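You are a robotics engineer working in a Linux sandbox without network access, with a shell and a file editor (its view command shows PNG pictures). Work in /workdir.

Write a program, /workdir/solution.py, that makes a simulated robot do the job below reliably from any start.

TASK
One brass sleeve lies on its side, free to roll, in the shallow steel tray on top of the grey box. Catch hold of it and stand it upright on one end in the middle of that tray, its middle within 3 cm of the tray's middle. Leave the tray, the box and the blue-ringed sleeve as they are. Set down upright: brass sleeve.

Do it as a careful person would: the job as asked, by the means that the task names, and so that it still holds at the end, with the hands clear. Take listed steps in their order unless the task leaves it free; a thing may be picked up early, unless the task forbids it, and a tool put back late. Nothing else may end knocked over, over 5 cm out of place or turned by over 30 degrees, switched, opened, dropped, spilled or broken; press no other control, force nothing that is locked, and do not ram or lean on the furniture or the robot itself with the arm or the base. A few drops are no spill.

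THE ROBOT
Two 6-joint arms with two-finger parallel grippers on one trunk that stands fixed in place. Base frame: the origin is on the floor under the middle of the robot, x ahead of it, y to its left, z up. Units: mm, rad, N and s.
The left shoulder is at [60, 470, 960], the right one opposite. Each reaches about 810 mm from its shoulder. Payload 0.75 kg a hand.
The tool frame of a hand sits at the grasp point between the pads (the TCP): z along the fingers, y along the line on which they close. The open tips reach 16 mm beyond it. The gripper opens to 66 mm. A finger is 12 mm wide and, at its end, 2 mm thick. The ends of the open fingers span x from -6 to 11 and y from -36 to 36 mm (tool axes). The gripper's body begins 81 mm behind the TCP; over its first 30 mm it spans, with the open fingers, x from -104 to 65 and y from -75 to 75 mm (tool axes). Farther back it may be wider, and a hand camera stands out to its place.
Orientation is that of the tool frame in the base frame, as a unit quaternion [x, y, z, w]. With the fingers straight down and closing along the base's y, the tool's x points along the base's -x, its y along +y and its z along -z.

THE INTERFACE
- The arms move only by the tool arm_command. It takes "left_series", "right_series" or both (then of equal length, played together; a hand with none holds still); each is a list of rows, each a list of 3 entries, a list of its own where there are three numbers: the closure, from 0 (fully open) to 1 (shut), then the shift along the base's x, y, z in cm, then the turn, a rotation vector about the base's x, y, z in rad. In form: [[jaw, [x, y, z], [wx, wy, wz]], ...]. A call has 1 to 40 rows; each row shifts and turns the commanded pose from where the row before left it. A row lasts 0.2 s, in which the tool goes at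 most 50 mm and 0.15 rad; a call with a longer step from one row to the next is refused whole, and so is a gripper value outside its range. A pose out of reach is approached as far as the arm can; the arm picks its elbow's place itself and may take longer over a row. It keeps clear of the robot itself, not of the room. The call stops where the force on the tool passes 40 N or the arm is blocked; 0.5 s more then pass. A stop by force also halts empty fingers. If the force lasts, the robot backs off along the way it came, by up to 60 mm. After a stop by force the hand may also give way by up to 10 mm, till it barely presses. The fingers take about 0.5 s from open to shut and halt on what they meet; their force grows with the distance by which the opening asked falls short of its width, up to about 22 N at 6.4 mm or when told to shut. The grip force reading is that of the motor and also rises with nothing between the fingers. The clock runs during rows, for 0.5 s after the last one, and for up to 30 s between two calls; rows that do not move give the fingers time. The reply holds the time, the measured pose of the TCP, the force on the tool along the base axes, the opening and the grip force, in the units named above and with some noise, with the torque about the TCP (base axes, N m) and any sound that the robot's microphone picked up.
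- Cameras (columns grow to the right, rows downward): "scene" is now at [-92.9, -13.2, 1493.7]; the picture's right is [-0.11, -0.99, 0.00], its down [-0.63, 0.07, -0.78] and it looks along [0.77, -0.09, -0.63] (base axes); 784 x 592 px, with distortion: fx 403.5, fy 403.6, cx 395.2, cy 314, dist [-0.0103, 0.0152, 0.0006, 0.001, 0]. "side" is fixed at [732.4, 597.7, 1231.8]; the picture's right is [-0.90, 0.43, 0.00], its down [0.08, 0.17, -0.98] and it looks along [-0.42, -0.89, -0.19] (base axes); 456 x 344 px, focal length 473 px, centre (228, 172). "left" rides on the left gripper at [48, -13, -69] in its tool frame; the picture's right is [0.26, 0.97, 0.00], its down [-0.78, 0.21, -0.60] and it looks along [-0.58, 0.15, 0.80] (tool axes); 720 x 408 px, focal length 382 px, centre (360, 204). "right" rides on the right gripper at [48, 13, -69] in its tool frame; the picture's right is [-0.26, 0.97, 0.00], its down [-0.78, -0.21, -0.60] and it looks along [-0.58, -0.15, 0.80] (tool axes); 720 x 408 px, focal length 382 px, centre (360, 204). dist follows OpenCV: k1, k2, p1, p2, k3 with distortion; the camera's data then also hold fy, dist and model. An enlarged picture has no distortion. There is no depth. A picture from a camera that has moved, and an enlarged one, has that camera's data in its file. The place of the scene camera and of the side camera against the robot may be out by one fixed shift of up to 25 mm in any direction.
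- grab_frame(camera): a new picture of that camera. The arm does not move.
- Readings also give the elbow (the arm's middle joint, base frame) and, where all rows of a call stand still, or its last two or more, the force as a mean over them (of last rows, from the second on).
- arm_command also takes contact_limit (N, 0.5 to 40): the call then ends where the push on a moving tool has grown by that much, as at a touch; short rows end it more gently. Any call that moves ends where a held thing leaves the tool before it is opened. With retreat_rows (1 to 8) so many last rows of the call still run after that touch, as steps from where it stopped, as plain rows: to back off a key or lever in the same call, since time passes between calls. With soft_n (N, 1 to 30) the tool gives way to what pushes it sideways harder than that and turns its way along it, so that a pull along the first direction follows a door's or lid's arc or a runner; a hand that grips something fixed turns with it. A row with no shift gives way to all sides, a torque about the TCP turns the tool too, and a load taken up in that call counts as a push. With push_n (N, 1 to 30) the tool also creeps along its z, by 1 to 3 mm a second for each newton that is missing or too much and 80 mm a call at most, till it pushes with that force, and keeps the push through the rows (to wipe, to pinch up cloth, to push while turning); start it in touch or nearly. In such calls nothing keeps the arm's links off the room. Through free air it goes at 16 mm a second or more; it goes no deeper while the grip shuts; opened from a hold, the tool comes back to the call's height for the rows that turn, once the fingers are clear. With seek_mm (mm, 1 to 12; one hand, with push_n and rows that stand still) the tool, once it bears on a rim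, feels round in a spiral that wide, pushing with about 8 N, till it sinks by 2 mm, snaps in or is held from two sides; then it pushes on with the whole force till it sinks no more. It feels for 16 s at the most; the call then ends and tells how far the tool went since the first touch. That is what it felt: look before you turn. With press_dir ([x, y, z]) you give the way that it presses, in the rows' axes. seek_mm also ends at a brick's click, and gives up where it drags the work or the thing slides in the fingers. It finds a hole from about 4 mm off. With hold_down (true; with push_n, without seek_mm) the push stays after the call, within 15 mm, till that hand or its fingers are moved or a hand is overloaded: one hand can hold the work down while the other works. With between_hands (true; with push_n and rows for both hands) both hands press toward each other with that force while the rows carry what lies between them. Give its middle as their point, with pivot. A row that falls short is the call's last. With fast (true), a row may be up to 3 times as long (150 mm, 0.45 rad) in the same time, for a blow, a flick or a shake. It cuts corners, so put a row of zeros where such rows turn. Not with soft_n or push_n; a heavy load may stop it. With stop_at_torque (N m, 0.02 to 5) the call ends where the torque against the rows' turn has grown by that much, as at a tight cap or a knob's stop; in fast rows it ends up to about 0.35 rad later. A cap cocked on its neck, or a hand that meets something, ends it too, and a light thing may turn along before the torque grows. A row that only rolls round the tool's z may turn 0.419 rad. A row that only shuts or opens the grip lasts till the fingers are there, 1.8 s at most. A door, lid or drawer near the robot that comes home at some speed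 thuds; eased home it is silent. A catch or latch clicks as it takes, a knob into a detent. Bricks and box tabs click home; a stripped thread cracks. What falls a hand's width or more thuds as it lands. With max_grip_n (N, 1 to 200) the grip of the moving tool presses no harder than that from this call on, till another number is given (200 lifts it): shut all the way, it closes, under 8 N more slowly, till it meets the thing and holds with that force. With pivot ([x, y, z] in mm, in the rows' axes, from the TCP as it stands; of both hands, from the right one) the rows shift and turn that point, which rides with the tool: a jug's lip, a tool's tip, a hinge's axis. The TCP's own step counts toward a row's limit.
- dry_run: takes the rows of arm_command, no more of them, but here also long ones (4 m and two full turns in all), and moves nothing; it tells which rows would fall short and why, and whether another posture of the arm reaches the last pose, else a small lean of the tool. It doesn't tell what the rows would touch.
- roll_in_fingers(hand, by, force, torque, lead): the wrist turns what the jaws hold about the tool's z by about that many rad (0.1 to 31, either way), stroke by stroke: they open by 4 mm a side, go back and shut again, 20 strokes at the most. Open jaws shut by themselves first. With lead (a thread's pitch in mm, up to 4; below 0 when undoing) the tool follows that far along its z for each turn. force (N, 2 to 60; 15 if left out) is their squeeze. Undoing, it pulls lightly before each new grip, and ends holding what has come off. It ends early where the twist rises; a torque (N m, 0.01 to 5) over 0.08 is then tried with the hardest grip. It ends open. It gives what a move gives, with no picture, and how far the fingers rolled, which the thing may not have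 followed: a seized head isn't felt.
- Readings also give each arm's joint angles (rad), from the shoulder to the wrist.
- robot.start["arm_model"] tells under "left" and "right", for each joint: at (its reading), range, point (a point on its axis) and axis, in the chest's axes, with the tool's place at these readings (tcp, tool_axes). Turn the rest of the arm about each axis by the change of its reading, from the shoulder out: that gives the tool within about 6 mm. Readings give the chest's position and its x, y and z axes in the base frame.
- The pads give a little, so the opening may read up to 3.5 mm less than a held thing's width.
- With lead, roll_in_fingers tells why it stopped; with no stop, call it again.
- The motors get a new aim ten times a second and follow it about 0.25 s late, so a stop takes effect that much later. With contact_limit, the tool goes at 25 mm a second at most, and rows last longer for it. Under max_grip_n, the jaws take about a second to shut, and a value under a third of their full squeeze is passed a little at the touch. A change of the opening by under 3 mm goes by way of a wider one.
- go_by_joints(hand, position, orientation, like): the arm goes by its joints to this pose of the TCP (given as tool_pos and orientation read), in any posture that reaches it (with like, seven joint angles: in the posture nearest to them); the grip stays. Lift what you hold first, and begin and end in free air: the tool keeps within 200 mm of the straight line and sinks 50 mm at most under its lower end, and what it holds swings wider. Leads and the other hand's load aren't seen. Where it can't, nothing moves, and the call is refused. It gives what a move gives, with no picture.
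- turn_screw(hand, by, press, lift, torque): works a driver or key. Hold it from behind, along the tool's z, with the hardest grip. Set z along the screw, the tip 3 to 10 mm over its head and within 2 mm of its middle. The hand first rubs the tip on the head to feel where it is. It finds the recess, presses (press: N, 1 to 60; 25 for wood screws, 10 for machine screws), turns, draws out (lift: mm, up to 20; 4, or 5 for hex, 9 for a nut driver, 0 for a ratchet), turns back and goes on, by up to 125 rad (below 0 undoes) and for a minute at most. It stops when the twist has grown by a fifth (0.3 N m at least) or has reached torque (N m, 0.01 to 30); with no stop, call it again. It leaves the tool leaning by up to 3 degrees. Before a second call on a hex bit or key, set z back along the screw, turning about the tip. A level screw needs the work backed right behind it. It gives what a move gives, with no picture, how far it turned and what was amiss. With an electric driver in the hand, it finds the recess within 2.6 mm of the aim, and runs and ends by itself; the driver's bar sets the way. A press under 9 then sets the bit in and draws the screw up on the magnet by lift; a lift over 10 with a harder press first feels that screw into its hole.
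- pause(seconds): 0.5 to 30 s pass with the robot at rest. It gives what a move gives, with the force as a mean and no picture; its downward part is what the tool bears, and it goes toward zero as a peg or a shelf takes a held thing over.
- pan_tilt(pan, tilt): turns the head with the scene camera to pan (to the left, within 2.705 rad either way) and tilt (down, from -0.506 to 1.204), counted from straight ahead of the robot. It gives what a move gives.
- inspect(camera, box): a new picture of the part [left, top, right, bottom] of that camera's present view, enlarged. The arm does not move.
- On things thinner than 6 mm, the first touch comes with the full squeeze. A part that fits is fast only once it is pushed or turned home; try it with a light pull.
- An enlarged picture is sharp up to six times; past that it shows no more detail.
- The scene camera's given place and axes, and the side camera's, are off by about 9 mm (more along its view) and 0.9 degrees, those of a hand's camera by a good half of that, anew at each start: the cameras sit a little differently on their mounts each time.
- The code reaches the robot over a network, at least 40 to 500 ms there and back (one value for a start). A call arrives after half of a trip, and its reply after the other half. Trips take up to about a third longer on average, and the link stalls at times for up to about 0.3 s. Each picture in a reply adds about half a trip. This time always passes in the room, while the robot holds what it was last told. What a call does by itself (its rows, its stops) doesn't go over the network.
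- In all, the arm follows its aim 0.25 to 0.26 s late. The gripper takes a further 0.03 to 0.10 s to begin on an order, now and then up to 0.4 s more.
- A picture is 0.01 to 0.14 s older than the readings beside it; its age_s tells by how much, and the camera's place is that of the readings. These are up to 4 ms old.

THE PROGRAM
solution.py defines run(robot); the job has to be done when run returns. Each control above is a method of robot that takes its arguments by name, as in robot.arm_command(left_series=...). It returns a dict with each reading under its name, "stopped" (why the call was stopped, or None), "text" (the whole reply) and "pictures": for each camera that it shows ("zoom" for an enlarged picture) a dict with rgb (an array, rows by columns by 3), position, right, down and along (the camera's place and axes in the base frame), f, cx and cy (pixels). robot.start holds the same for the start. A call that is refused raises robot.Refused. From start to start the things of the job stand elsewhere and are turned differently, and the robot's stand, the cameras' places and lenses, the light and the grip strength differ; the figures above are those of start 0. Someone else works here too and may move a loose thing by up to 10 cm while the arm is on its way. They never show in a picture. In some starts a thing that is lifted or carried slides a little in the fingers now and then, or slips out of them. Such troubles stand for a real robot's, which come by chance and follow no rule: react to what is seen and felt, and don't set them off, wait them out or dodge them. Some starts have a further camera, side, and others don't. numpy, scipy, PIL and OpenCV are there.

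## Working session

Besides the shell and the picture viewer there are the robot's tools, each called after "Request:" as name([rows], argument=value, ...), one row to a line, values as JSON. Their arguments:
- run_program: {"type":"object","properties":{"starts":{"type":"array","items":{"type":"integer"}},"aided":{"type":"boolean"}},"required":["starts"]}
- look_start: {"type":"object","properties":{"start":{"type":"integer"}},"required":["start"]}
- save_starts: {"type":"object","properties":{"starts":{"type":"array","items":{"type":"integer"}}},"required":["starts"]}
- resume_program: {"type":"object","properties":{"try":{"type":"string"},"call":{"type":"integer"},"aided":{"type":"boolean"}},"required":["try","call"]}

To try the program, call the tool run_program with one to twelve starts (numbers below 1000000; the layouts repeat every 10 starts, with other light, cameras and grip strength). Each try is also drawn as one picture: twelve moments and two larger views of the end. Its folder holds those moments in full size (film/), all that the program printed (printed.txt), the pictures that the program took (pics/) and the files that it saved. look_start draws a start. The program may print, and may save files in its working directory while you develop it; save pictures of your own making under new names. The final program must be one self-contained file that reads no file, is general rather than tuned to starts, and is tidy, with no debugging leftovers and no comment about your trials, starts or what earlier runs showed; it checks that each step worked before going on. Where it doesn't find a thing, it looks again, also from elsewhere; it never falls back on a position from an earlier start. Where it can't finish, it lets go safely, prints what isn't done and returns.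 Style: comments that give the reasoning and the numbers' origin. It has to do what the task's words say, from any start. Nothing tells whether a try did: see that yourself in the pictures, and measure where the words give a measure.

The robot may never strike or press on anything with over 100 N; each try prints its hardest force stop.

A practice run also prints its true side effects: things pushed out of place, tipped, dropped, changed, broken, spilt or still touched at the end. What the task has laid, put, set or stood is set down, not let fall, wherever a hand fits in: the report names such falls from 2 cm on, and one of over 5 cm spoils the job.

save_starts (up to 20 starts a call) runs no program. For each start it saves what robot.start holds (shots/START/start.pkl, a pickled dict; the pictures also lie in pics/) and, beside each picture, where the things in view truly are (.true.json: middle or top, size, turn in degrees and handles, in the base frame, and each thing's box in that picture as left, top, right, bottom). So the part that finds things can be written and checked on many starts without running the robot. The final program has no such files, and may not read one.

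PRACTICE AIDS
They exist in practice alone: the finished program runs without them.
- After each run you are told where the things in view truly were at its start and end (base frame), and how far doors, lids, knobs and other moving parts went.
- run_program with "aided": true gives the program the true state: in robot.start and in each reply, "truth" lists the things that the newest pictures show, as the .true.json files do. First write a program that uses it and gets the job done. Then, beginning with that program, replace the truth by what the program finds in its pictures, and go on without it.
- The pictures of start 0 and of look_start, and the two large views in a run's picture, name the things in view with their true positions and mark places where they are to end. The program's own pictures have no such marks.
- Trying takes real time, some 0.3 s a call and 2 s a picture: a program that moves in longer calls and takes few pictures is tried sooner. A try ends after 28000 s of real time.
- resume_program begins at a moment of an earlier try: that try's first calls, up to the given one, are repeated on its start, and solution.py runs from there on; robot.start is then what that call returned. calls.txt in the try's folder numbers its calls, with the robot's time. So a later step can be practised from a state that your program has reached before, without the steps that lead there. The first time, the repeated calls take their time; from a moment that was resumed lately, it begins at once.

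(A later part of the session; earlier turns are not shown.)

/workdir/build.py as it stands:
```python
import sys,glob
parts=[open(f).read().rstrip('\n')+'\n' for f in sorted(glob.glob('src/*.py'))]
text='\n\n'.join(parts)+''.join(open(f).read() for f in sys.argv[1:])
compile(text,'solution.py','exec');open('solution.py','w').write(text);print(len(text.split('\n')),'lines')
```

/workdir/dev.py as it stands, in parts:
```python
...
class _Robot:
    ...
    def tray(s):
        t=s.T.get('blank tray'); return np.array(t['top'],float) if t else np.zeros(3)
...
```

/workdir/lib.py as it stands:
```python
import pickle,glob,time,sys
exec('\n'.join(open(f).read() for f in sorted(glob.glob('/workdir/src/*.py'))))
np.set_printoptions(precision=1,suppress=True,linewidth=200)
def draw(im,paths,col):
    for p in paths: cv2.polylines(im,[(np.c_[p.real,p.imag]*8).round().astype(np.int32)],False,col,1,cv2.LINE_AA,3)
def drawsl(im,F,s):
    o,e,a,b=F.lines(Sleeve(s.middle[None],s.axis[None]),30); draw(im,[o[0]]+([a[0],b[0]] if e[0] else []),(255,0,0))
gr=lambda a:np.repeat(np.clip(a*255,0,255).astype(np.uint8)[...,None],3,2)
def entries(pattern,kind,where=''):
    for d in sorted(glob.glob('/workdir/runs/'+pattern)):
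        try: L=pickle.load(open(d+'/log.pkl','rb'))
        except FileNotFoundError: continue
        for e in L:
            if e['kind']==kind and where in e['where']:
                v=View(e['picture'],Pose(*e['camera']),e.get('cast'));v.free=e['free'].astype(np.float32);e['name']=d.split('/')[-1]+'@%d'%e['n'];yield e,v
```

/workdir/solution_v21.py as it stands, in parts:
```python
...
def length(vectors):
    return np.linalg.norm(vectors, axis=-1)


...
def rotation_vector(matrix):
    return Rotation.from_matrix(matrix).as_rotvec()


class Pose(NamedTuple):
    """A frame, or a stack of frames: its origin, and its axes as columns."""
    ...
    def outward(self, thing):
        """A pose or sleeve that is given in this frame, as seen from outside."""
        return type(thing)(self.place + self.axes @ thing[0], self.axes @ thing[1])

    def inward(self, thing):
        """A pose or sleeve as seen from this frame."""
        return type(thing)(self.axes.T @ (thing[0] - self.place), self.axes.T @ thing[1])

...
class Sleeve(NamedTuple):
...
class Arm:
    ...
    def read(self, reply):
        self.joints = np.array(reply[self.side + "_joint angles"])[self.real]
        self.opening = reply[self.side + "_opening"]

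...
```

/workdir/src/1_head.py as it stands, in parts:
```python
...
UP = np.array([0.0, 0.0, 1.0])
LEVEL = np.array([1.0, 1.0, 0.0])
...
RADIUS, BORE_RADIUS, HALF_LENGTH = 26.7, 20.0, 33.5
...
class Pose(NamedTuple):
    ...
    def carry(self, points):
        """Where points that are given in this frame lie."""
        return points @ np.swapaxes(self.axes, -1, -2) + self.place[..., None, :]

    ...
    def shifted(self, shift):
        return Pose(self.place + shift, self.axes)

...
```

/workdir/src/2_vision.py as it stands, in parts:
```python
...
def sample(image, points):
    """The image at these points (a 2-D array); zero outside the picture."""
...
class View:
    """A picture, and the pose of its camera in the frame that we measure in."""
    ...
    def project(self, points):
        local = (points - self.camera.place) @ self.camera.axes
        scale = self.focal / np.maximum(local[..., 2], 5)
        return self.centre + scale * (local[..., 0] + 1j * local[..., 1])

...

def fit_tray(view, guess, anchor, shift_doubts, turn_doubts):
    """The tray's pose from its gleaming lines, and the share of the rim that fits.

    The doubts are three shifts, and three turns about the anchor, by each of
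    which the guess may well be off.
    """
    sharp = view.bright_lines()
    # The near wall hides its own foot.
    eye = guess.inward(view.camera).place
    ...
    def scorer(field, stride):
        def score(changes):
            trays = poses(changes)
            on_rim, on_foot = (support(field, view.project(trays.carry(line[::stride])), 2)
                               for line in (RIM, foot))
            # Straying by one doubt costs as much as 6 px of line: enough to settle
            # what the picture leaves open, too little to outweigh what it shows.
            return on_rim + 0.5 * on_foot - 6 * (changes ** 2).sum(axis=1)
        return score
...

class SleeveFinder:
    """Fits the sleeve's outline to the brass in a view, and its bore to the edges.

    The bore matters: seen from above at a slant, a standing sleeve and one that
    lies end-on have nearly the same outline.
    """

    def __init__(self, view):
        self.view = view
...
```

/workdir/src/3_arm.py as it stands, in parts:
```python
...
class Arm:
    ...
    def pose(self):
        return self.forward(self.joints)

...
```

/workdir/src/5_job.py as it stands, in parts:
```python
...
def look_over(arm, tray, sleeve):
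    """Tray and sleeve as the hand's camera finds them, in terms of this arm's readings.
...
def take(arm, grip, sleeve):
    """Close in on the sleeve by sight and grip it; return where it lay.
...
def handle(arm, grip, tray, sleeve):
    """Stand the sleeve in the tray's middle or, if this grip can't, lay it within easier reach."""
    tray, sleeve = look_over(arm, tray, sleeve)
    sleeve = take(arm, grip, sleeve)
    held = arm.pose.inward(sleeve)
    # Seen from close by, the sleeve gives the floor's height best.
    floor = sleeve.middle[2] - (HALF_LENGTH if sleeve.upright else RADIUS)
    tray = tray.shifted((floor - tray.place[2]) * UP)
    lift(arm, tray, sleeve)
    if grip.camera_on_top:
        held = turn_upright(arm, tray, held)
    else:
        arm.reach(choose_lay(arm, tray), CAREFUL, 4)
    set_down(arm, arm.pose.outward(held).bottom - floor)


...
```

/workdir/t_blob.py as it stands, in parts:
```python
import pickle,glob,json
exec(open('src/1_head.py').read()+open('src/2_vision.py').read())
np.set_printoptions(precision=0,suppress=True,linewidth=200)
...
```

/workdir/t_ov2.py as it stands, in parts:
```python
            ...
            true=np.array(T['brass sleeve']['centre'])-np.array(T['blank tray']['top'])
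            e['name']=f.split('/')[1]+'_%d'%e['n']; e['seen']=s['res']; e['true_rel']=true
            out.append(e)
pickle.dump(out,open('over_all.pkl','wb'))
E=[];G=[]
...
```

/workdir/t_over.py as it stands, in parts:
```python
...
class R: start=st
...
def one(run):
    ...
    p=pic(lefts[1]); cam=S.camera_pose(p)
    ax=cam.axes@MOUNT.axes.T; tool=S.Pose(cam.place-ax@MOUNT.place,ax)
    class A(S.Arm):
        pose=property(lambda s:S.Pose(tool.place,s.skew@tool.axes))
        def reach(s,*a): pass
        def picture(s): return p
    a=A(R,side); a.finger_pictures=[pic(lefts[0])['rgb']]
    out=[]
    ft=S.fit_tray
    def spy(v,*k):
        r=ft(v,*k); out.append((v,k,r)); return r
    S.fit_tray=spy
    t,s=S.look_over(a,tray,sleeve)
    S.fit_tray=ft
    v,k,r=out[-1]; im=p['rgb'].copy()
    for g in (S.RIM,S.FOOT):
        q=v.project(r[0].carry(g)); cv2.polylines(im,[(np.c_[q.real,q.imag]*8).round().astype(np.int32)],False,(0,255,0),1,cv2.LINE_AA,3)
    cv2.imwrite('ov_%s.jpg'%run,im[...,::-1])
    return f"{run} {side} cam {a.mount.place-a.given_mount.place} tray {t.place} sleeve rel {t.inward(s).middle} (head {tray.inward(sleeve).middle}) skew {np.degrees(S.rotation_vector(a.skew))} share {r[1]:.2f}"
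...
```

```bash
cd /workdir && python - <<'E'
s=open('t_over.py').read()
s=s.replace("    v,k,r=out[-1];","    v,k,r=out[-1]; pickle.dump(dict(name=run,picture=p,camera=tuple(v.camera),free=v.free>0,cast=v.cast,arg=(tuple(k[0]),k[1:]),res=(tuple(r[0]),r[1]),seen=tuple(r[0].outward(t.inward(s))),true_rel=np.array([-55,0,27.])),open('ovx_%s.pkl'%run,'wb'));")
open('t_over.py','w').write(s)
E
python t_over.py solution_v21.py 021_start146 021_start147 >/dev/null
cat > t_ov3.py <<'E'
from lib import *
import inspect
from multiprocessing import Pool
cv2.setNumThreads(1)
A=pickle.load(open('over_all.pkl','rb'))+[pickle.load(open(f,'rb')) for f in glob.glob('ovx_*.pkl')]
def err(e,tray): return tray.inward(Sleeve(*e['seen'])).middle-e['true_rel']
A.sort(key=lambda e:-length(err(e,Pose(*e['res'][0]))[:2]))
A=A[:14]+A[14::8]+[e for e in A if e['name']=='016_start29_9']
src=open('src/2_vision.py').read(); src=src[src.index('def fit_tray'):src.index('class SleeveFinder')]
V={'base':src,'foot0':src.replace('0.5 * on_foot','0 * on_foot'),'foot.25':src.replace('0.5 * on_foot','0.25 * on_foot'),
   'cusp':src.replace('6 * (changes ** 2).sum(axis=1)','6 * (changes ** 2).sum(axis=1) - 8*np.minimum(12*length(changes[:,:2]),6)')}
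def one(e):
    v=View(e['picture'],Pose(*e['camera']),e.get('cast'));v.free=e['free'].astype(np.float32); seen=Sleeve(*e['seen']); o=[]
    for k,s in V.items():
        g=dict(globals());exec(s,g)
        t,sh=g['fit_tray'](v,Pose(*e['arg'][0]),seen.middle,np.diag([12,12,1.5]),0.01*np.eye(3)+0.04*np.outer(seen.axis,seen.axis))
        o.append(np.r_[err(e,t)[:2],np.degrees(rotation_vector(t.axes))[0],sh*10])
    return o
with Pool(2) as p: R=np.array(p.map(one,A))
print(list(V))
for e,r in zip(A,R): print('%-16s'%e['name'],*['|%5.1f %5.1f r%5.1f s%3.1f'%tuple(x) for x in r])
print(np.sqrt((R[:,:,:2]**2).sum(2).mean(0)))
E
time python t_ov3.py
```

```text
['base', 'foot0', 'foot.25', 'cusp']
021_start146     |  1.6  -8.4 r  0.4 s5.3 |  1.6  -8.4 r  0.3 s5.3 |  1.6  -8.4 r  0.3 s5.3 |  1.4  -3.8 r  3.3 s5.6
015_start10_59   |  1.6  -5.5 r -0.8 s7.2 |  1.6  -5.5 r -0.8 s7.2 |  1.6  -5.5 r -0.8 s7.3 |  1.6  -5.6 r -0.8 s7.3
021_start147     |  0.6  -4.6 r  2.8 s3.6 |  0.6  -4.6 r  2.8 s3.6 |  0.6  -4.6 r  2.8 s3.6 |  0.7  -2.7 r  3.9 s3.6
011_start17_7    |  0.8  -3.7 r  3.8 s4.6 |  0.8  -3.8 r  3.7 s4.6 |  0.8  -3.7 r  3.8 s4.6 |  0.9  -3.0 r  4.2 s4.5
022_start147_10  |  0.5  -3.6 r  3.5 s3.7 |  0.5  -3.6 r  3.6 s3.7 |  0.5  -3.6 r  3.6 s3.7 |  0.5  -2.3 r  4.1 s3.7
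022_start146_10  |  1.4  -3.3 r  3.7 s5.9 |  1.4  -3.2 r  3.8 s5.9 |  1.4  -3.2 r  3.8 s5.9 |  1.4  -2.5 r  4.1 s5.9
014_start37_52   | -0.1  -3.4 r  3.1 s4.6 |  0.1  -1.1 r  5.2 s5.2 | -0.0  -2.3 r  3.9 s4.7 |  0.1  -2.1 r  4.0 s4.7
011_start15_7    |  1.5  -2.7 r -2.4 s5.4 |  1.5  -2.2 r -1.8 s5.3 |  1.5  -2.8 r -2.6 s5.5 |  0.9  -1.8 r -0.4 s5.6
020_start30_74   |  2.1  -2.2 r -0.0 s6.3 |  2.1  -2.1 r  0.2 s6.4 |  2.1  -2.1 r  0.1 s6.4 |  2.1  -2.1 r  0.1 s6.3
013_start27_10   |  0.7  -2.9 r  3.3 s5.7 |  1.0  -2.2 r  3.9 s6.3 |  0.8  -2.8 r  3.4 s5.9 |  0.3  -0.7 r  6.0 s5.2
012_start23_7    |  1.6   2.3 r  6.8 s6.2 |  1.6   2.4 r  7.0 s6.4 |  1.6   2.4 r  7.0 s6.4 |  1.8   2.0 r  6.5 s6.0
012_start5_7     |  2.2  -1.7 r -2.5 s5.3 |  2.1  -1.7 r -2.4 s5.3 |  2.2  -1.7 r -2.6 s5.3 |  2.2  -1.7 r -2.5 s5.3
014_start35_8    |  1.1  -2.5 r -2.4 s4.6 |  0.9  -2.6 r -2.6 s4.6 |  1.0  -2.6 r -2.6 s4.6 |  1.0  -2.4 r -2.3 s4.6
014_start37_10   | -0.1  -2.7 r  3.5 s4.7 |  0.2  -2.2 r  4.6 s4.7 |  0.2  -2.1 r  4.7 s4.7 | -0.1  -2.6 r  3.6 s4.7
012_start7_7     |  1.5  -2.1 r  4.6 s4.9 |  1.3  -3.4 r  2.4 s4.7 |  1.5  -2.1 r  4.5 s4.9 |  1.6  -2.0 r  4.7 s4.9
012_start6_7     |  1.9  -0.5 r  5.1 s4.9 |  1.8  -0.6 r  4.8 s4.8 |  1.9  -0.6 r  5.0 s4.8 |  1.8  -0.5 r  5.1 s4.8
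011_start20_7    |  1.1  -1.1 r -1.8 s5.8 |  0.8  -2.4 r -3.5 s6.5 |  0.8  -2.4 r -3.5 s6.5 |  1.2  -1.0 r -1.7 s5.8
015_start35_54   |  0.1  -1.4 r -1.8 s4.9 | -0.1  -1.5 r -1.9 s4.9 |  0.1  -1.5 r -1.8 s4.9 |  0.2  -1.4 r -1.8 s4.9
012_start2_7     |  0.6   1.2 r  4.7 s6.3 |  0.6   1.3 r  4.8 s6.3 |  0.6   1.2 r  4.7 s6.3 |  0.6   1.1 r  4.6 s6.3
017_start20_9    |  1.0  -0.7 r -2.6 s7.2 |  1.0  -0.7 r -2.7 s7.2 |  1.0  -0.7 r -2.7 s7.2 |  1.1  -0.5 r -2.5 s7.2
011_start9_23    |  0.3  -1.1 r -0.2 s4.6 |  0.3  -1.0 r -0.1 s4.6 |  0.3  -1.0 r -0.1 s4.6 |  0.3  -1.0 r -0.1 s4.6
011_start9_108   |  0.3  -1.0 r  0.0 s5.0 |  0.3  -0.9 r  0.0 s5.0 |  0.3  -0.9 r  0.0 s5.0 |  0.3  -0.8 r  0.1 s5.0
014_start31_8    |  0.3  -0.9 r  0.7 s5.7 |  0.4  -0.6 r  0.9 s5.8 |  0.3  -0.8 r  0.8 s5.8 |  0.3  -0.8 r  0.7 s5.7
011_start19_152  |  0.6  -0.5 r -0.1 s6.9 |  0.7  -0.4 r -0.1 s7.1 |  0.6  -0.5 r -0.1 s7.0 |  0.7  -0.4 r -0.0 s6.9
012_start16_7    |  0.5  -0.5 r  6.8 s5.5 |  0.4 -13.8 r  7.0 s5.3 |  0.5  -0.5 r  6.8 s5.6 |  0.5  -0.4 r  6.8 s5.5
014_start31_53   |  0.5   0.3 r  1.1 s5.7 |  0.4   0.4 r  0.9 s5.9 |  0.4   0.3 r  1.1 s5.8 |  0.5   0.4 r  1.2 s5.7
011_start12_7    |  0.2  -0.4 r  0.4 s5.5 |  0.3  -0.4 r  0.5 s5.7 |  0.3  -0.3 r  0.5 s5.6 |  0.2  -0.3 r  0.4 s5.5
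020_start19_10   |  0.2  -0.2 r  0.1 s7.1 |  0.3  -0.1 r  0.1 s7.2 |  0.3  -0.1 r  0.2 s7.2 |  0.3  -0.1 r  0.2 s7.1
020_start10_36   | -0.1  -0.1 r  1.4 s6.7 | -0.1  -0.1 r  1.4 s6.7 | -0.1  -0.1 r  1.4 s6.7 | -0.1  -0.1 r  1.4 s6.7
016_start29_9    |  0.4  -0.0 r  1.2 s5.9 |  0.4  -0.0 r  1.2 s5.9 |  0.4  -0.0 r  1.2 s5.9 |  0.4  -0.0 r  1.2 s5.9
[3.  3.8 2.9 2.2]
real	1m10.879s
user	2m6.863s
sys	0m8.238s
```

```bash
cd /workdir && cat > t_ov4.py <<'E'
from lib import *
A=pickle.load(open('over_all.pkl','rb'))+[pickle.load(open(f,'rb')) for f in glob.glob('ovx_*.pkl')]
rows=[]
class V(View):
    def __init__(s,p,c): s.camera=c;s.focal=p['f'];s.centre=p['cx']-.5+1j*(p['cy']-.5)
xs=np.linspace(-85,85,30);ys=np.linspace(-97,97,30);z=np.full(30,16.5)
sides=[np.c_[xs,xs*0+106.5,z],np.c_[xs,xs*0-106.5,z],np.c_[xs*0+94,ys,z],np.c_[xs*0-94,ys,z]]
def vis(e,shift=np.zeros(3)):
    c=Pose(*e['camera']); v=V(e['picture'],c.shifted(c.axes@shift)); t=Pose(*e['res'][0]); fr=e['free'].astype(np.float32)
    return [sample(fr,v.project(t.carry(s))[None]).mean() for s in sides]
for e in A:
    t=Pose(*e['res'][0]); er=t.inward(Sleeve(*e['seen'])).middle-e['true_rel']
    rows.append(vis(e)+[er[1]]+list(Pose(*e['camera']).inward(t).place))
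R=np.array(rows); m=R[:,:2].min(1)
for a,b in((0,.2),(.2,.4),(.4,.6),(.6,.8),(.8,1.01)):
    k=(m>=a)&(m<b); print(a,b,k.sum(),'rms %.1f max %.1f'%(np.sqrt((R[k,4]**2).mean()),abs(R[k,4]).max()))
print('tray in camera',R[:,5:].mean(0),R[:,5:].std(0))
for i in np.argsort(-abs(R[:,4]))[:14]: print(A[i]['name'],(R[i,:4]*100).round(),R[i,4:])
for back in (0,20,40,60):
  for up in (0,15,30,45):
    W=np.array([vis(e,np.array([0,-up,-back])) for e in A]); print(back,up,'worst side pct',np.percentile(W[:,:2].min(1)*100,[5,25,50]),'far',np.percentile(W[:,2]*100,[5,25]),'near',np.percentile(W[:,3]*100,[1,5,25]))
E
python t_ov4.py
```

```text
0 0.2 22 rms 1.1 max 2.2
0.2 0.4 59 rms 1.9 max 8.4
0.4 0.6 43 rms 1.3 max 3.7
0.6 0.8 5 rms 1.7 max 2.7/workdir/t_ov4.py:16: RuntimeWarning: Mean of empty slice.
  k=(m>=a)&(m<b); print(a,b,k.sum(),'rms %.1f max %.1f'%(np.sqrt((R[k,4]**2).mean()),abs(R[k,4]).max()))
numpy/_core/_methods.py:144: RuntimeWarning: invalid value encountered in scalar divide
  ret = ret.dtype.type(ret / rcount)
Traceback (most recent call last):
  File "/workdir/t_ov4.py", line 16, in <module>
    k=(m>=a)&(m<b); print(a,b,k.sum(),'rms %.1f max %.1f'%(np.sqrt((R[k,4]**2).mean()),abs(R[k,4]).max()))
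                                                                                       ~~~~~~~~~~~~~~~^^
ValueError: zero-size array to reduction operation maximum which has no identity
```

```bash
cd /workdir && sed -i 's/,(.8,1.01))/)/' t_ov4.py && python t_ov4.py
```

```text
0 0.2 22 rms 1.1 max 2.2
0.2 0.4 59 rms 1.9 max 8.4
0.4 0.6 43 rms 1.3 max 3.7
0.6 0.8 5 rms 1.7 max 2.7
tray in camera [  1.6  -5.6 299.5] [20.7 15.3 17.5]
021_start146 [ 23.  70. 100.  97.] [ -8.4 -23.6 -20.4 297.8]
015_start10_59 [100.  27. 100.  63.] [ -5.5  32.8  -0.8 287.6]
021_start147 [ 27.  76. 100.  99.] [ -4.6 -13.7 -10.  316.3]
011_start17_7 [ 47.  53. 100. 100.] [ -3.7   0.2 -28.  272.1]
022_start147_10 [ 27.  83. 100. 100.] [ -3.6 -13.4  -8.9 317.7]
014_start37_52 [ 40.  36. 100.  93.] [ -3.4  17.4 -22.1 294.2]
022_start146_10 [ 27.  55. 100. 100.] [ -3.3 -19.1 -17.9 298.3]
013_start27_10 [ 40.  66. 100.  97.] [ -2.9   0.7 -26.9 326.3]
011_start15_7 [ 96.  63. 100.  93.] [ -2.7 -12.1 -29.5 309. ]
014_start37_10 [ 30.  27. 100.  95.] [ -2.7  13.6 -13.4 302.2]
014_start35_8 [100.  47. 100.  80.] [ -2.5  10.2 -30.3 315.2]
011_start11_7 [ 23.  70. 100. 100.] [ -2.3  -8.1 -28.6 289. ]
012_start23_7 [42. 66. 97. 93.] [  2.3   5.6 -14.8 323.3]
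015_start35_8 [100.  47. 100.  80.] [ -2.2  10.9 -30.7 316.7]
0 0 worst side pct [ 2.4 23.3 36.7] far [ 96.7 100. ] near [51.9 61.3 80.1]
0 15 worst side pct [ 0.  15.9 30. ] far [ 86.7 100. ] near [55.2 63.3 83.3]
0 30 worst side pct [ 0.  10.  23.3] far [82.8 93.3] near [23.9 53.3 83.3]
0 45 worst side pct [ 0.   3.3 22.9] far [80.  93.3] near [ 0.   0.  63.3]
20 0 worst side pct [ 0.  26.6 40. ] far [ 96.7 100. ] near [55.2 63.3 83.3]
20 15 worst side pct [ 0.  19.1 32.6] far [ 86.7 100. ] near [58.2 66.7 86.7]
20 30 worst side pct [ 0.  13.3 30.3] far [83.3 96.7] near [58.5 66.7 86.7]
20 45 worst side pct [ 0.   6.6 33.3] far [80.  96.5] near [ 0.  41.4 86.7]
40 0 worst side pct [ 0.  29.3 40. ] far [ 96.7 100. ] near [58.5 66.7 86.7]
40 15 worst side pct [ 0.  23.3 38.3] far [ 90. 100.] near [59.7 70.  90. ]
40 30 worst side pct [ 0.  16.7 40.4] far [ 86.7 100. ] near [61.9 70.  90. ]
40 45 worst side pct [ 0. 10. 50.] far [83.3 96.7] near [59.1 67.6 93.3]
60 0 worst side pct [ 1.3 30.  52.3] far [ 95. 100.] near [61.9 70.  90. ]
60 15 worst side pct [ 0.  26.7 53.4] far [ 90. 100.] near [61.9 71.  93.3]
60 30 worst side pct [ 0.  20.  56.7] far [ 86.7 100. ] near [65.2 73.3 93.3]
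60 45 worst side pct [ 0.  14.5 87.4] far [ 85.7 100. ] near [65.2 74.7 96.7]
```

```bash
cd /workdir && cat > t_ov5.py <<'E'
from lib import *
from multiprocessing import Pool
cv2.setNumThreads(1)
A=pickle.load(open('over_all.pkl','rb'))+[pickle.load(open(f,'rb')) for f in glob.glob('ovx_*.pkl')]
def err(e,tray): return tray.inward(Sleeve(*e['seen'])).middle-e['true_rel']
A.sort(key=lambda e:-length(err(e,Pose(*e['res'][0]))[:2]))
A=A[:14]+A[14::6]+[e for e in A if e['name']=='016_start29_9']
def one(e):
    v=View(e['picture'],Pose(*e['camera']),e.get('cast'));v.free=e['free'].astype(np.float32); seen=Sleeve(*e['seen']); o=[]
    for off,sh in ((0,12),(0,1.5),(0,.7),(5,1.5),(5,.7),(10,1.5),(10,.7),(20,1.5)):
        t,s=fit_tray(v,Pose(*e['arg'][0]).shifted(off*np.array([0,1,0])),seen.middle,np.diag([sh,sh,1.5]),0.01*np.eye(3)+0.04*np.outer(seen.axis,seen.axis))
        o.append(np.r_[err(e,t)[1],np.degrees(rotation_vector(t.axes))[0],s*10])
    return o
with Pool(2) as p: R=np.array(p.map(one,A))
print('loose | 1.5 | .7 | off5 1.5 | off5 .7| off10 1.5 | off10 .7 | off20 1.5')
for e,r in zip(A,R): print('%-15s'%e['name'],*['|%5.1f r%4.1f s%3.1f'%tuple(x) for x in r])
print(np.sqrt((R[:,:,0]**2).mean(0)))
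E
time python t_ov5.py
```

```text
loose | 1.5 | .7 | off5 1.5 | off5 .7| off10 1.5 | off10 .7 | off20 1.5
021_start146    | -8.4 r 0.4 s5.3 | -3.0 r 3.8 s5.6 | -1.3 r 4.8 s5.3 | -6.6 r 1.6 s5.3 | -5.4 r 2.5 s5.4 | -8.8 r 0.2 s5.3 | -9.6 r-0.3 s5.2 |-21.5 r 1.6 s4.9
015_start10_59  | -5.5 r-0.8 s7.2 | -5.4 r-0.7 s7.2 |  0.2 r 0.9 s3.2 | -5.5 r-0.8 s7.3 | -5.5 r-0.8 s7.2 | -5.7 r-0.9 s7.3 | -8.8 r-0.2 s2.4 |-18.6 r-0.4 s3.7
021_start147    | -4.6 r 2.8 s3.6 | -2.4 r 4.0 s3.5 | -0.2 r 4.1 s3.1 | -4.7 r 2.8 s3.7 | -5.0 r 2.4 s3.5 | -7.7 r 0.0 s3.3 | -9.4 r-1.4 s3.1 |-19.9 r 3.0 s3.0
011_start17_7   | -3.7 r 3.8 s4.6 | -2.4 r 4.8 s4.4 | -1.0 r 5.6 s4.1 | -3.9 r 3.6 s4.6 | -4.5 r 3.1 s4.5 | -4.9 r 2.9 s4.5 | -9.0 r 0.1 s3.9 |-20.0 r 5.3 s2.4
022_start147_10 | -3.6 r 3.5 s3.7 | -2.2 r 4.2 s3.7 | -0.2 r 4.2 s3.3 | -4.7 r 2.5 s3.6 | -4.9 r 2.1 s3.5 | -7.6 r 0.1 s3.5 | -9.8 r-3.2 s2.9 |-19.3 r 3.5 s3.0
022_start146_10 | -3.3 r 3.7 s5.9 | -2.4 r 4.2 s5.9 | -0.6 r 4.7 s5.8 | -4.0 r 3.4 s5.8 | -4.7 r 2.9 s5.7 | -8.6 r 0.5 s5.1 |-10.1 r 3.3 s3.7 |-20.2 r 4.6 s5.3
014_start37_52  | -3.4 r 3.1 s4.6 | -2.1 r 4.0 s4.7 | -0.9 r 5.3 s5.2 | -4.2 r 2.6 s4.6 | -4.9 r 2.0 s4.5 | -9.7 r 2.6 s3.0 |-10.4 r 2.2 s3.0 |-20.0 r 4.0 s3.4
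011_start15_7   | -2.7 r-2.4 s5.4 | -1.7 r-0.3 s5.5 | -1.2 r-0.0 s5.3 | -2.9 r-2.6 s5.5 | -3.6 r-3.1 s5.4 | -3.5 r-3.0 s5.4 | -9.2 r-2.1 s2.5 |-18.2 r-2.0 s3.4
020_start30_74  | -2.2 r-0.0 s6.3 | -2.2 r 0.0 s6.4 | -2.0 r 0.5 s6.3 | -2.3 r-0.2 s6.3 | -3.5 r-2.2 s5.8 | -6.7 r-0.4 s3.4 | -9.3 r-3.4 s2.9 |-19.9 r-0.1 s3.3
013_start27_10  | -2.9 r 3.3 s5.7 | -1.0 r 4.8 s4.8 | -0.6 r 5.0 s4.7 | -3.8 r 2.9 s5.6 | -4.3 r 2.7 s5.5 | -7.7 r 3.1 s3.3 | -9.6 r 2.4 s3.3 |-19.7 r 3.6 s4.7
012_start23_7   |  2.3 r 6.8 s6.2 |  2.0 r 6.5 s6.0 |  1.6 r 6.2 s5.8 | -3.3 r 5.2 s3.9 | -4.7 r 4.1 s3.3 |-10.3 r 5.6 s3.4 |-10.0 r 5.5 s3.3 |-18.2 r 4.7 s3.0
012_start5_7    | -1.7 r-2.5 s5.3 | -1.6 r-2.5 s5.3 | -1.4 r-2.4 s5.2 | -2.1 r-2.9 s5.2 | -3.6 r-3.8 s4.9 | -8.8 r-3.0 s3.0 | -9.5 r-3.3 s3.0 |-18.7 r-2.3 s4.0
014_start35_8   | -2.5 r-2.4 s4.6 | -2.3 r-2.2 s4.6 | -2.0 r-1.7 s4.4 | -3.2 r-3.2 s4.7 | -3.9 r-3.8 s4.5 | -3.6 r-3.6 s4.6 | -9.7 r-4.0 s1.4 |-19.3 r-1.8 s2.2
014_start37_10  | -2.7 r 3.5 s4.7 | -1.8 r 4.8 s4.6 | -0.6 r 5.3 s4.5 | -2.9 r 3.4 s4.6 | -5.2 r 2.1 s4.1 |-10.1 r 2.1 s3.2 |-10.1 r 2.0 s3.2 |-18.6 r 4.5 s3.4
012_start7_7    | -2.1 r 4.6 s4.9 | -1.9 r 4.7 s4.8 | -1.0 r 5.1 s4.7 | -2.4 r 4.4 s4.9 | -4.0 r 2.1 s4.7 |-10.0 r-0.7 s2.3 | -9.9 r-0.8 s2.2 |-18.6 r 5.4 s3.0
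013_start26_9   | -1.9 r 5.9 s5.4 | -1.7 r 6.0 s5.4 | -1.1 r 6.3 s5.3 | -2.4 r 5.7 s5.4 | -3.6 r 5.1 s5.1 | -9.0 r 5.1 s3.3 | -9.3 r 5.0 s3.3 |-17.1 r 7.0 s4.8
015_start38_10  |  1.5 r-1.8 s4.8 |  1.0 r-2.0 s4.8 |  0.4 r-2.3 s4.7 | -0.8 r-2.8 s4.6 | -4.7 r-2.5 s2.1 |-12.3 r-0.7 s4.5 |-11.1 r-0.3 s4.4 |-16.0 r-2.2 s4.2
016_start26_10  | -1.5 r 6.1 s5.3 | -1.1 r 6.3 s5.3 | -0.5 r 6.5 s5.3 | -1.9 r 5.9 s5.3 | -4.2 r 4.3 s5.0 | -7.8 r 5.5 s3.4 | -9.2 r 4.9 s3.3 |-17.4 r 7.2 s4.9
015_start35_54  | -1.4 r-1.8 s4.9 | -1.4 r-1.8 s4.9 | -1.3 r-1.7 s4.9 | -1.5 r-1.8 s4.9 | -4.6 r-2.7 s2.6 | -4.6 r-2.6 s2.6 |-10.0 r-2.9 s1.1 |-20.5 r-1.5 s2.2
011_start10_7   | -1.2 r-1.9 s5.6 | -1.1 r-1.9 s5.6 | -1.0 r-1.8 s5.5 | -1.4 r-2.1 s5.6 | -5.2 r-0.4 s3.4 | -6.6 r-2.3 s2.4 |-10.0 r 0.1 s3.3 |-22.0 r 0.5 s3.3
014_start35_81  | -1.1 r 0.1 s4.1 | -1.1 r-0.0 s4.1 | -0.7 r 0.1 s4.1 | -1.4 r-0.1 s4.1 | -4.7 r-0.9 s2.3 | -9.9 r 0.5 s1.3 |-10.3 r 0.5 s1.3 |-20.0 r 0.5 s1.8
019_start33_8   |  1.1 r 5.5 s4.3 |  1.1 r 5.5 s4.3 |  0.8 r 5.3 s4.2 |  0.3 r 5.1 s4.1 | -4.9 r 3.9 s2.2 | -9.1 r 0.8 s1.7 |-10.0 r 0.6 s1.7 |-18.4 r 4.2 s2.1
011_start9_23   | -1.1 r-0.2 s4.6 | -1.0 r-0.1 s4.6 | -0.9 r-0.0 s4.6 | -1.7 r-0.6 s4.6 | -4.5 r-1.5 s3.3 | -7.3 r-0.9 s2.4 | -9.5 r-2.7 s2.1 |-18.8 r-0.1 s3.6
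020_start5_9    | -0.9 r-3.3 s6.5 | -0.4 r-2.5 s5.4 | -0.2 r-2.4 s5.4 | -3.0 r-4.1 s6.2 | -4.5 r-5.0 s5.9 | -8.7 r-3.0 s5.0 | -9.9 r-3.2 s4.9 |-18.6 r-3.2 s5.9
011_start19_72  | -0.8 r-0.3 s6.4 | -0.8 r-0.3 s6.4 | -0.5 r-0.0 s6.6 | -1.2 r-0.6 s6.3 | -3.8 r-1.6 s5.2 | -7.2 r-1.2 s3.8 | -8.5 r-1.8 s3.7 |-18.2 r-0.4 s5.7
020_start8_9    | -0.7 r-2.3 s6.9 | -0.6 r-2.2 s6.9 | -0.5 r-2.1 s6.8 | -1.3 r-2.7 s6.8 | -2.4 r-3.6 s6.5 | -7.6 r-2.3 s4.0 | -8.9 r-3.5 s3.6 |-18.3 r-2.3 s4.5
011_start19_152 | -0.5 r-0.1 s6.9 | -0.5 r-0.1 s6.9 | -0.3 r 0.1 s6.9 | -0.9 r-0.3 s6.9 | -4.0 r-1.4 s5.5 | -7.1 r-1.0 s3.8 | -8.5 r-1.8 s3.7 |-18.5 r-0.4 s5.5
017_start22_9   |  0.7 r 3.8 s4.8 |  0.7 r 3.9 s4.8 |  0.5 r 3.8 s4.7 |  0.4 r 3.7 s4.7 | -4.8 r 2.6 s2.8 | -8.9 r-0.1 s1.9 |-10.1 r-0.3 s1.9 |-19.6 r 2.7 s2.5
020_start30_8   | -0.5 r-1.4 s5.7 | -0.5 r-1.4 s5.7 | -0.4 r-1.2 s5.7 | -0.9 r-2.1 s5.7 | -4.3 r-1.2 s3.1 | -6.4 r-3.8 s2.8 | -9.0 r-5.8 s2.8 |-18.7 r-0.8 s2.8
015_start38_54  |  0.4 r-2.5 s4.1 |  0.5 r-1.9 s3.9 |  0.4 r-2.0 s3.9 | -0.2 r-2.7 s3.9 | -4.5 r-2.3 s2.0 |-11.4 r 0.4 s2.6 | -9.7 r 1.4 s2.4 |-17.3 r-2.3 s3.0
011_start12_7   | -0.4 r 0.4 s5.5 | -0.3 r 0.4 s5.5 | -0.3 r 0.4 s5.5 | -0.6 r 0.3 s5.4 | -4.2 r-0.9 s2.9 | -4.2 r-0.9 s2.9 |-10.0 r 0.4 s2.5 |-19.6 r 0.8 s2.9
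020_start0_8    | -0.2 r-2.1 s6.9 | -0.2 r-2.1 s6.9 | -0.2 r-2.1 s6.9 | -0.5 r-2.4 s6.8 | -5.2 r-3.6 s4.8 | -6.1 r-4.0 s4.9 | -8.2 r-6.1 s4.3 |-19.8 r-2.4 s5.2
013_start32_8   |  0.1 r 4.2 s5.7 |  0.1 r 4.1 s5.7 |  0.1 r 4.1 s5.7 | -0.2 r 4.0 s5.6 | -3.0 r-2.1 s3.6 |-10.4 r 3.9 s3.4 |-10.2 r 3.9 s3.4 |-19.7 r 3.4 s3.1
013_start29_9   | -0.0 r 1.2 s5.5 | -0.1 r 1.2 s5.5 | -3.0 r-3.4 s2.3 | -5.6 r 0.6 s2.9 | -8.4 r-3.2 s0.2 |-13.8 r 4.0 s3.3 |-13.1 r-8.2 s0.4 |-22.1 r 0.0 s3.4
016_start29_9   | -0.0 r 1.2 s5.9 | -0.7 r 0.1 s5.7 | -3.0 r-3.8 s2.3 | -7.7 r-1.4 s3.1 | -8.4 r-2.9 s0.0 |-15.8 r 2.3 s3.8 |-13.1 r-7.0 s0.2 |-23.2 r-0.3 s3.6
[ 2.6  1.8  1.1  3.2  4.8  8.6  9.9 19.3]
real	3m3.189s
user	5m15.370s
sys	0m2.376s
```

```bash
cd /workdir && cat > t_drift.py <<'E'
import glob,re,numpy as np
np.set_printoptions(precision=1,suppress=True)
R=[]
for f in sorted(glob.glob('runs/01[2-9]*/printed.txt')+glob.glob('runs/02*/printed.txt')):
    t=open(f).read()
    if 'Done.' not in t or 'END' not in t or 'OVER' not in t: continue
    last=t[t.rindex('OVER'):]
    if 'PRELUDE' in last or 'Setback' in last: continue
    d=sum(np.array(m.split(),float) for m in re.findall(r'drift \[([^\]]*)\]',last))
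    e=np.array(re.search(r'END \[([^\]]*)\]',t)[1].split(),float)
    R.append(np.r_[e[:2],d[:2]])
    if np.hypot(*e[:2])>8 or np.hypot(*(e+d)[:2])>8: print(f.split('/')[1],e[:2],d[:2],(e+d)[:2])
R=np.array(R);print(len(R))
for k in (0,.5,1): 
    x=R[:,:2]+k*R[:,2:].clip(-12,12); print(k,'mean',x.mean(0),'sd',x.std(0),'rms %.1f max %.1f'%(np.sqrt((x**2).sum(1).mean()),np.hypot(*x.T).max()))
E
python t_drift.py
```

```text
015_start10 [3. 2.] [-10.5   8.9] [-7.5 10.9]
015_start34 [-8.  5.] [  5.5 -13.9] [-2.5 -8.9]
015_start35 [7. 5.] [-8.1 -4. ] [-1.1  1. ]
016_start25 [ 9. -2.] [-9.5  2.9] [-0.5  0.9]
022_start147 [3. 8.] [-5.7 -5.2] [-2.7  2.8]
42
0 mean [0.7 1.1] sd [3.5 3.1] rms 4.8 max 9.4
0.5 mean [-1.4  1. ] sd [2.3 2.3] rms 3.6 max 6.8
1 mean [-3.4  0.9] sd [2.4 2.7] rms 5.0 max 13.2
```

```bash
cd /workdir && python - <<'E'
s=open('src/5_job.py').read()
a='''    tray, sleeve = look_over(arm, tray, sleeve)
    sleeve = take(arm, grip, sleeve)
    held = arm.pose.inward(sleeve)
    # Seen from close by, the sleeve gives the floor's height best.
    floor = sleeve.middle[2] - (HALF_LENGTH if sleeve.upright else RADIUS)
    tray = tray.shifted((floor - tray.place[2]) * UP)
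'''
b='''    tray, from_afar = look_over(arm, tray, sleeve)
    sleeve = take(arm, grip, from_afar)
    held = arm.pose.inward(sleeve)
    # Seen from close by, the sleeve gives the floor's height best. Its drift on the way
    # is the readings' error (up to 12 mm) or its rolling, so the tray gets half of it.
    floor = sleeve.middle[2] - (HALF_LENGTH if sleeve.upright else RADIUS)
    drift = np.clip(sleeve.middle - from_afar.middle, -12, 12) * LEVEL
    tray = tray.shifted(drift / 2 + (floor - tray.place[2]) * UP)
'''
assert a in s
open('src/5_job.py','w').write(s.replace(a,b))
E
cat > t_margin.py <<'E'
import glob,re,numpy as np
T=[];F=[]
for f in sorted(glob.glob('runs/01[6-9]*/printed.txt')+glob.glob('runs/02*/printed.txt')):
    best={}
    for l in open(f):
        m=re.match(r' +@(\d+) TRAY .* err \[([^\]]*)\].*share ([\d.]+)',l)
        if m:
            c=(float(m[3]),np.linalg.norm(np.array(m[2].split(),float)))
            best[m[1]]=max(best.get(m[1],(0,0)),c)
        m=re.match(r' +@(\d+) IN_TRAY .*share ([-\d.]+)',l)
        if m:
            s,e=best[m[1]]; (T if e<60 else F).append((min(s,float(m[2])),s,float(m[2]),f.split('/')[1]+'@'+m[1]))
T.sort();F.sort(reverse=True)
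print(len(T),'true lowest',*T[:10],sep='\n');print(len(F),'false highest',*F[:8],sep='\n')
E
python t_margin.py
```

```text
81
true lowest
(0.38, 0.38, 0.5, '016_start29@5')
(0.42, 0.42, 0.57, '016_start21@51')
(0.42, 0.42, 0.59, '020_start30@31')
(0.43, 0.43, 0.6, '018_start32@5')
(0.43, 0.51, 0.43, '020_start10@139')
(0.44, 0.44, 0.55, '020_start9@5')
(0.44, 0.44, 0.58, '020_start30@71')
(0.44, 0.57, 0.44, '020_start10@100')
(0.45, 0.45, 0.5, '020_start38@5')
(0.45, 0.45, 0.7, '022_start146@44')
7
false highest
(0.32, 0.32, 0.38, '016_start20@63')
(0.31, 0.31, 0.43, '022_start146@45')
(0.3, 0.3, 0.48, '017_start20@45')
(0.3, 0.3, 0.44, '016_start20@6')
(0.3, 0.3, 0.37, '022_start146@6')
(0.24, 0.31, 0.24, '019_start33@6')
(0.1, 0.33, 0.1, '016_start27@8')
```

```bash
cd /workdir && python build.py && cp solution.py solution_v23.py && awk 'length>100' solution.py | wc -l
```

```text
1129 lines
0
```

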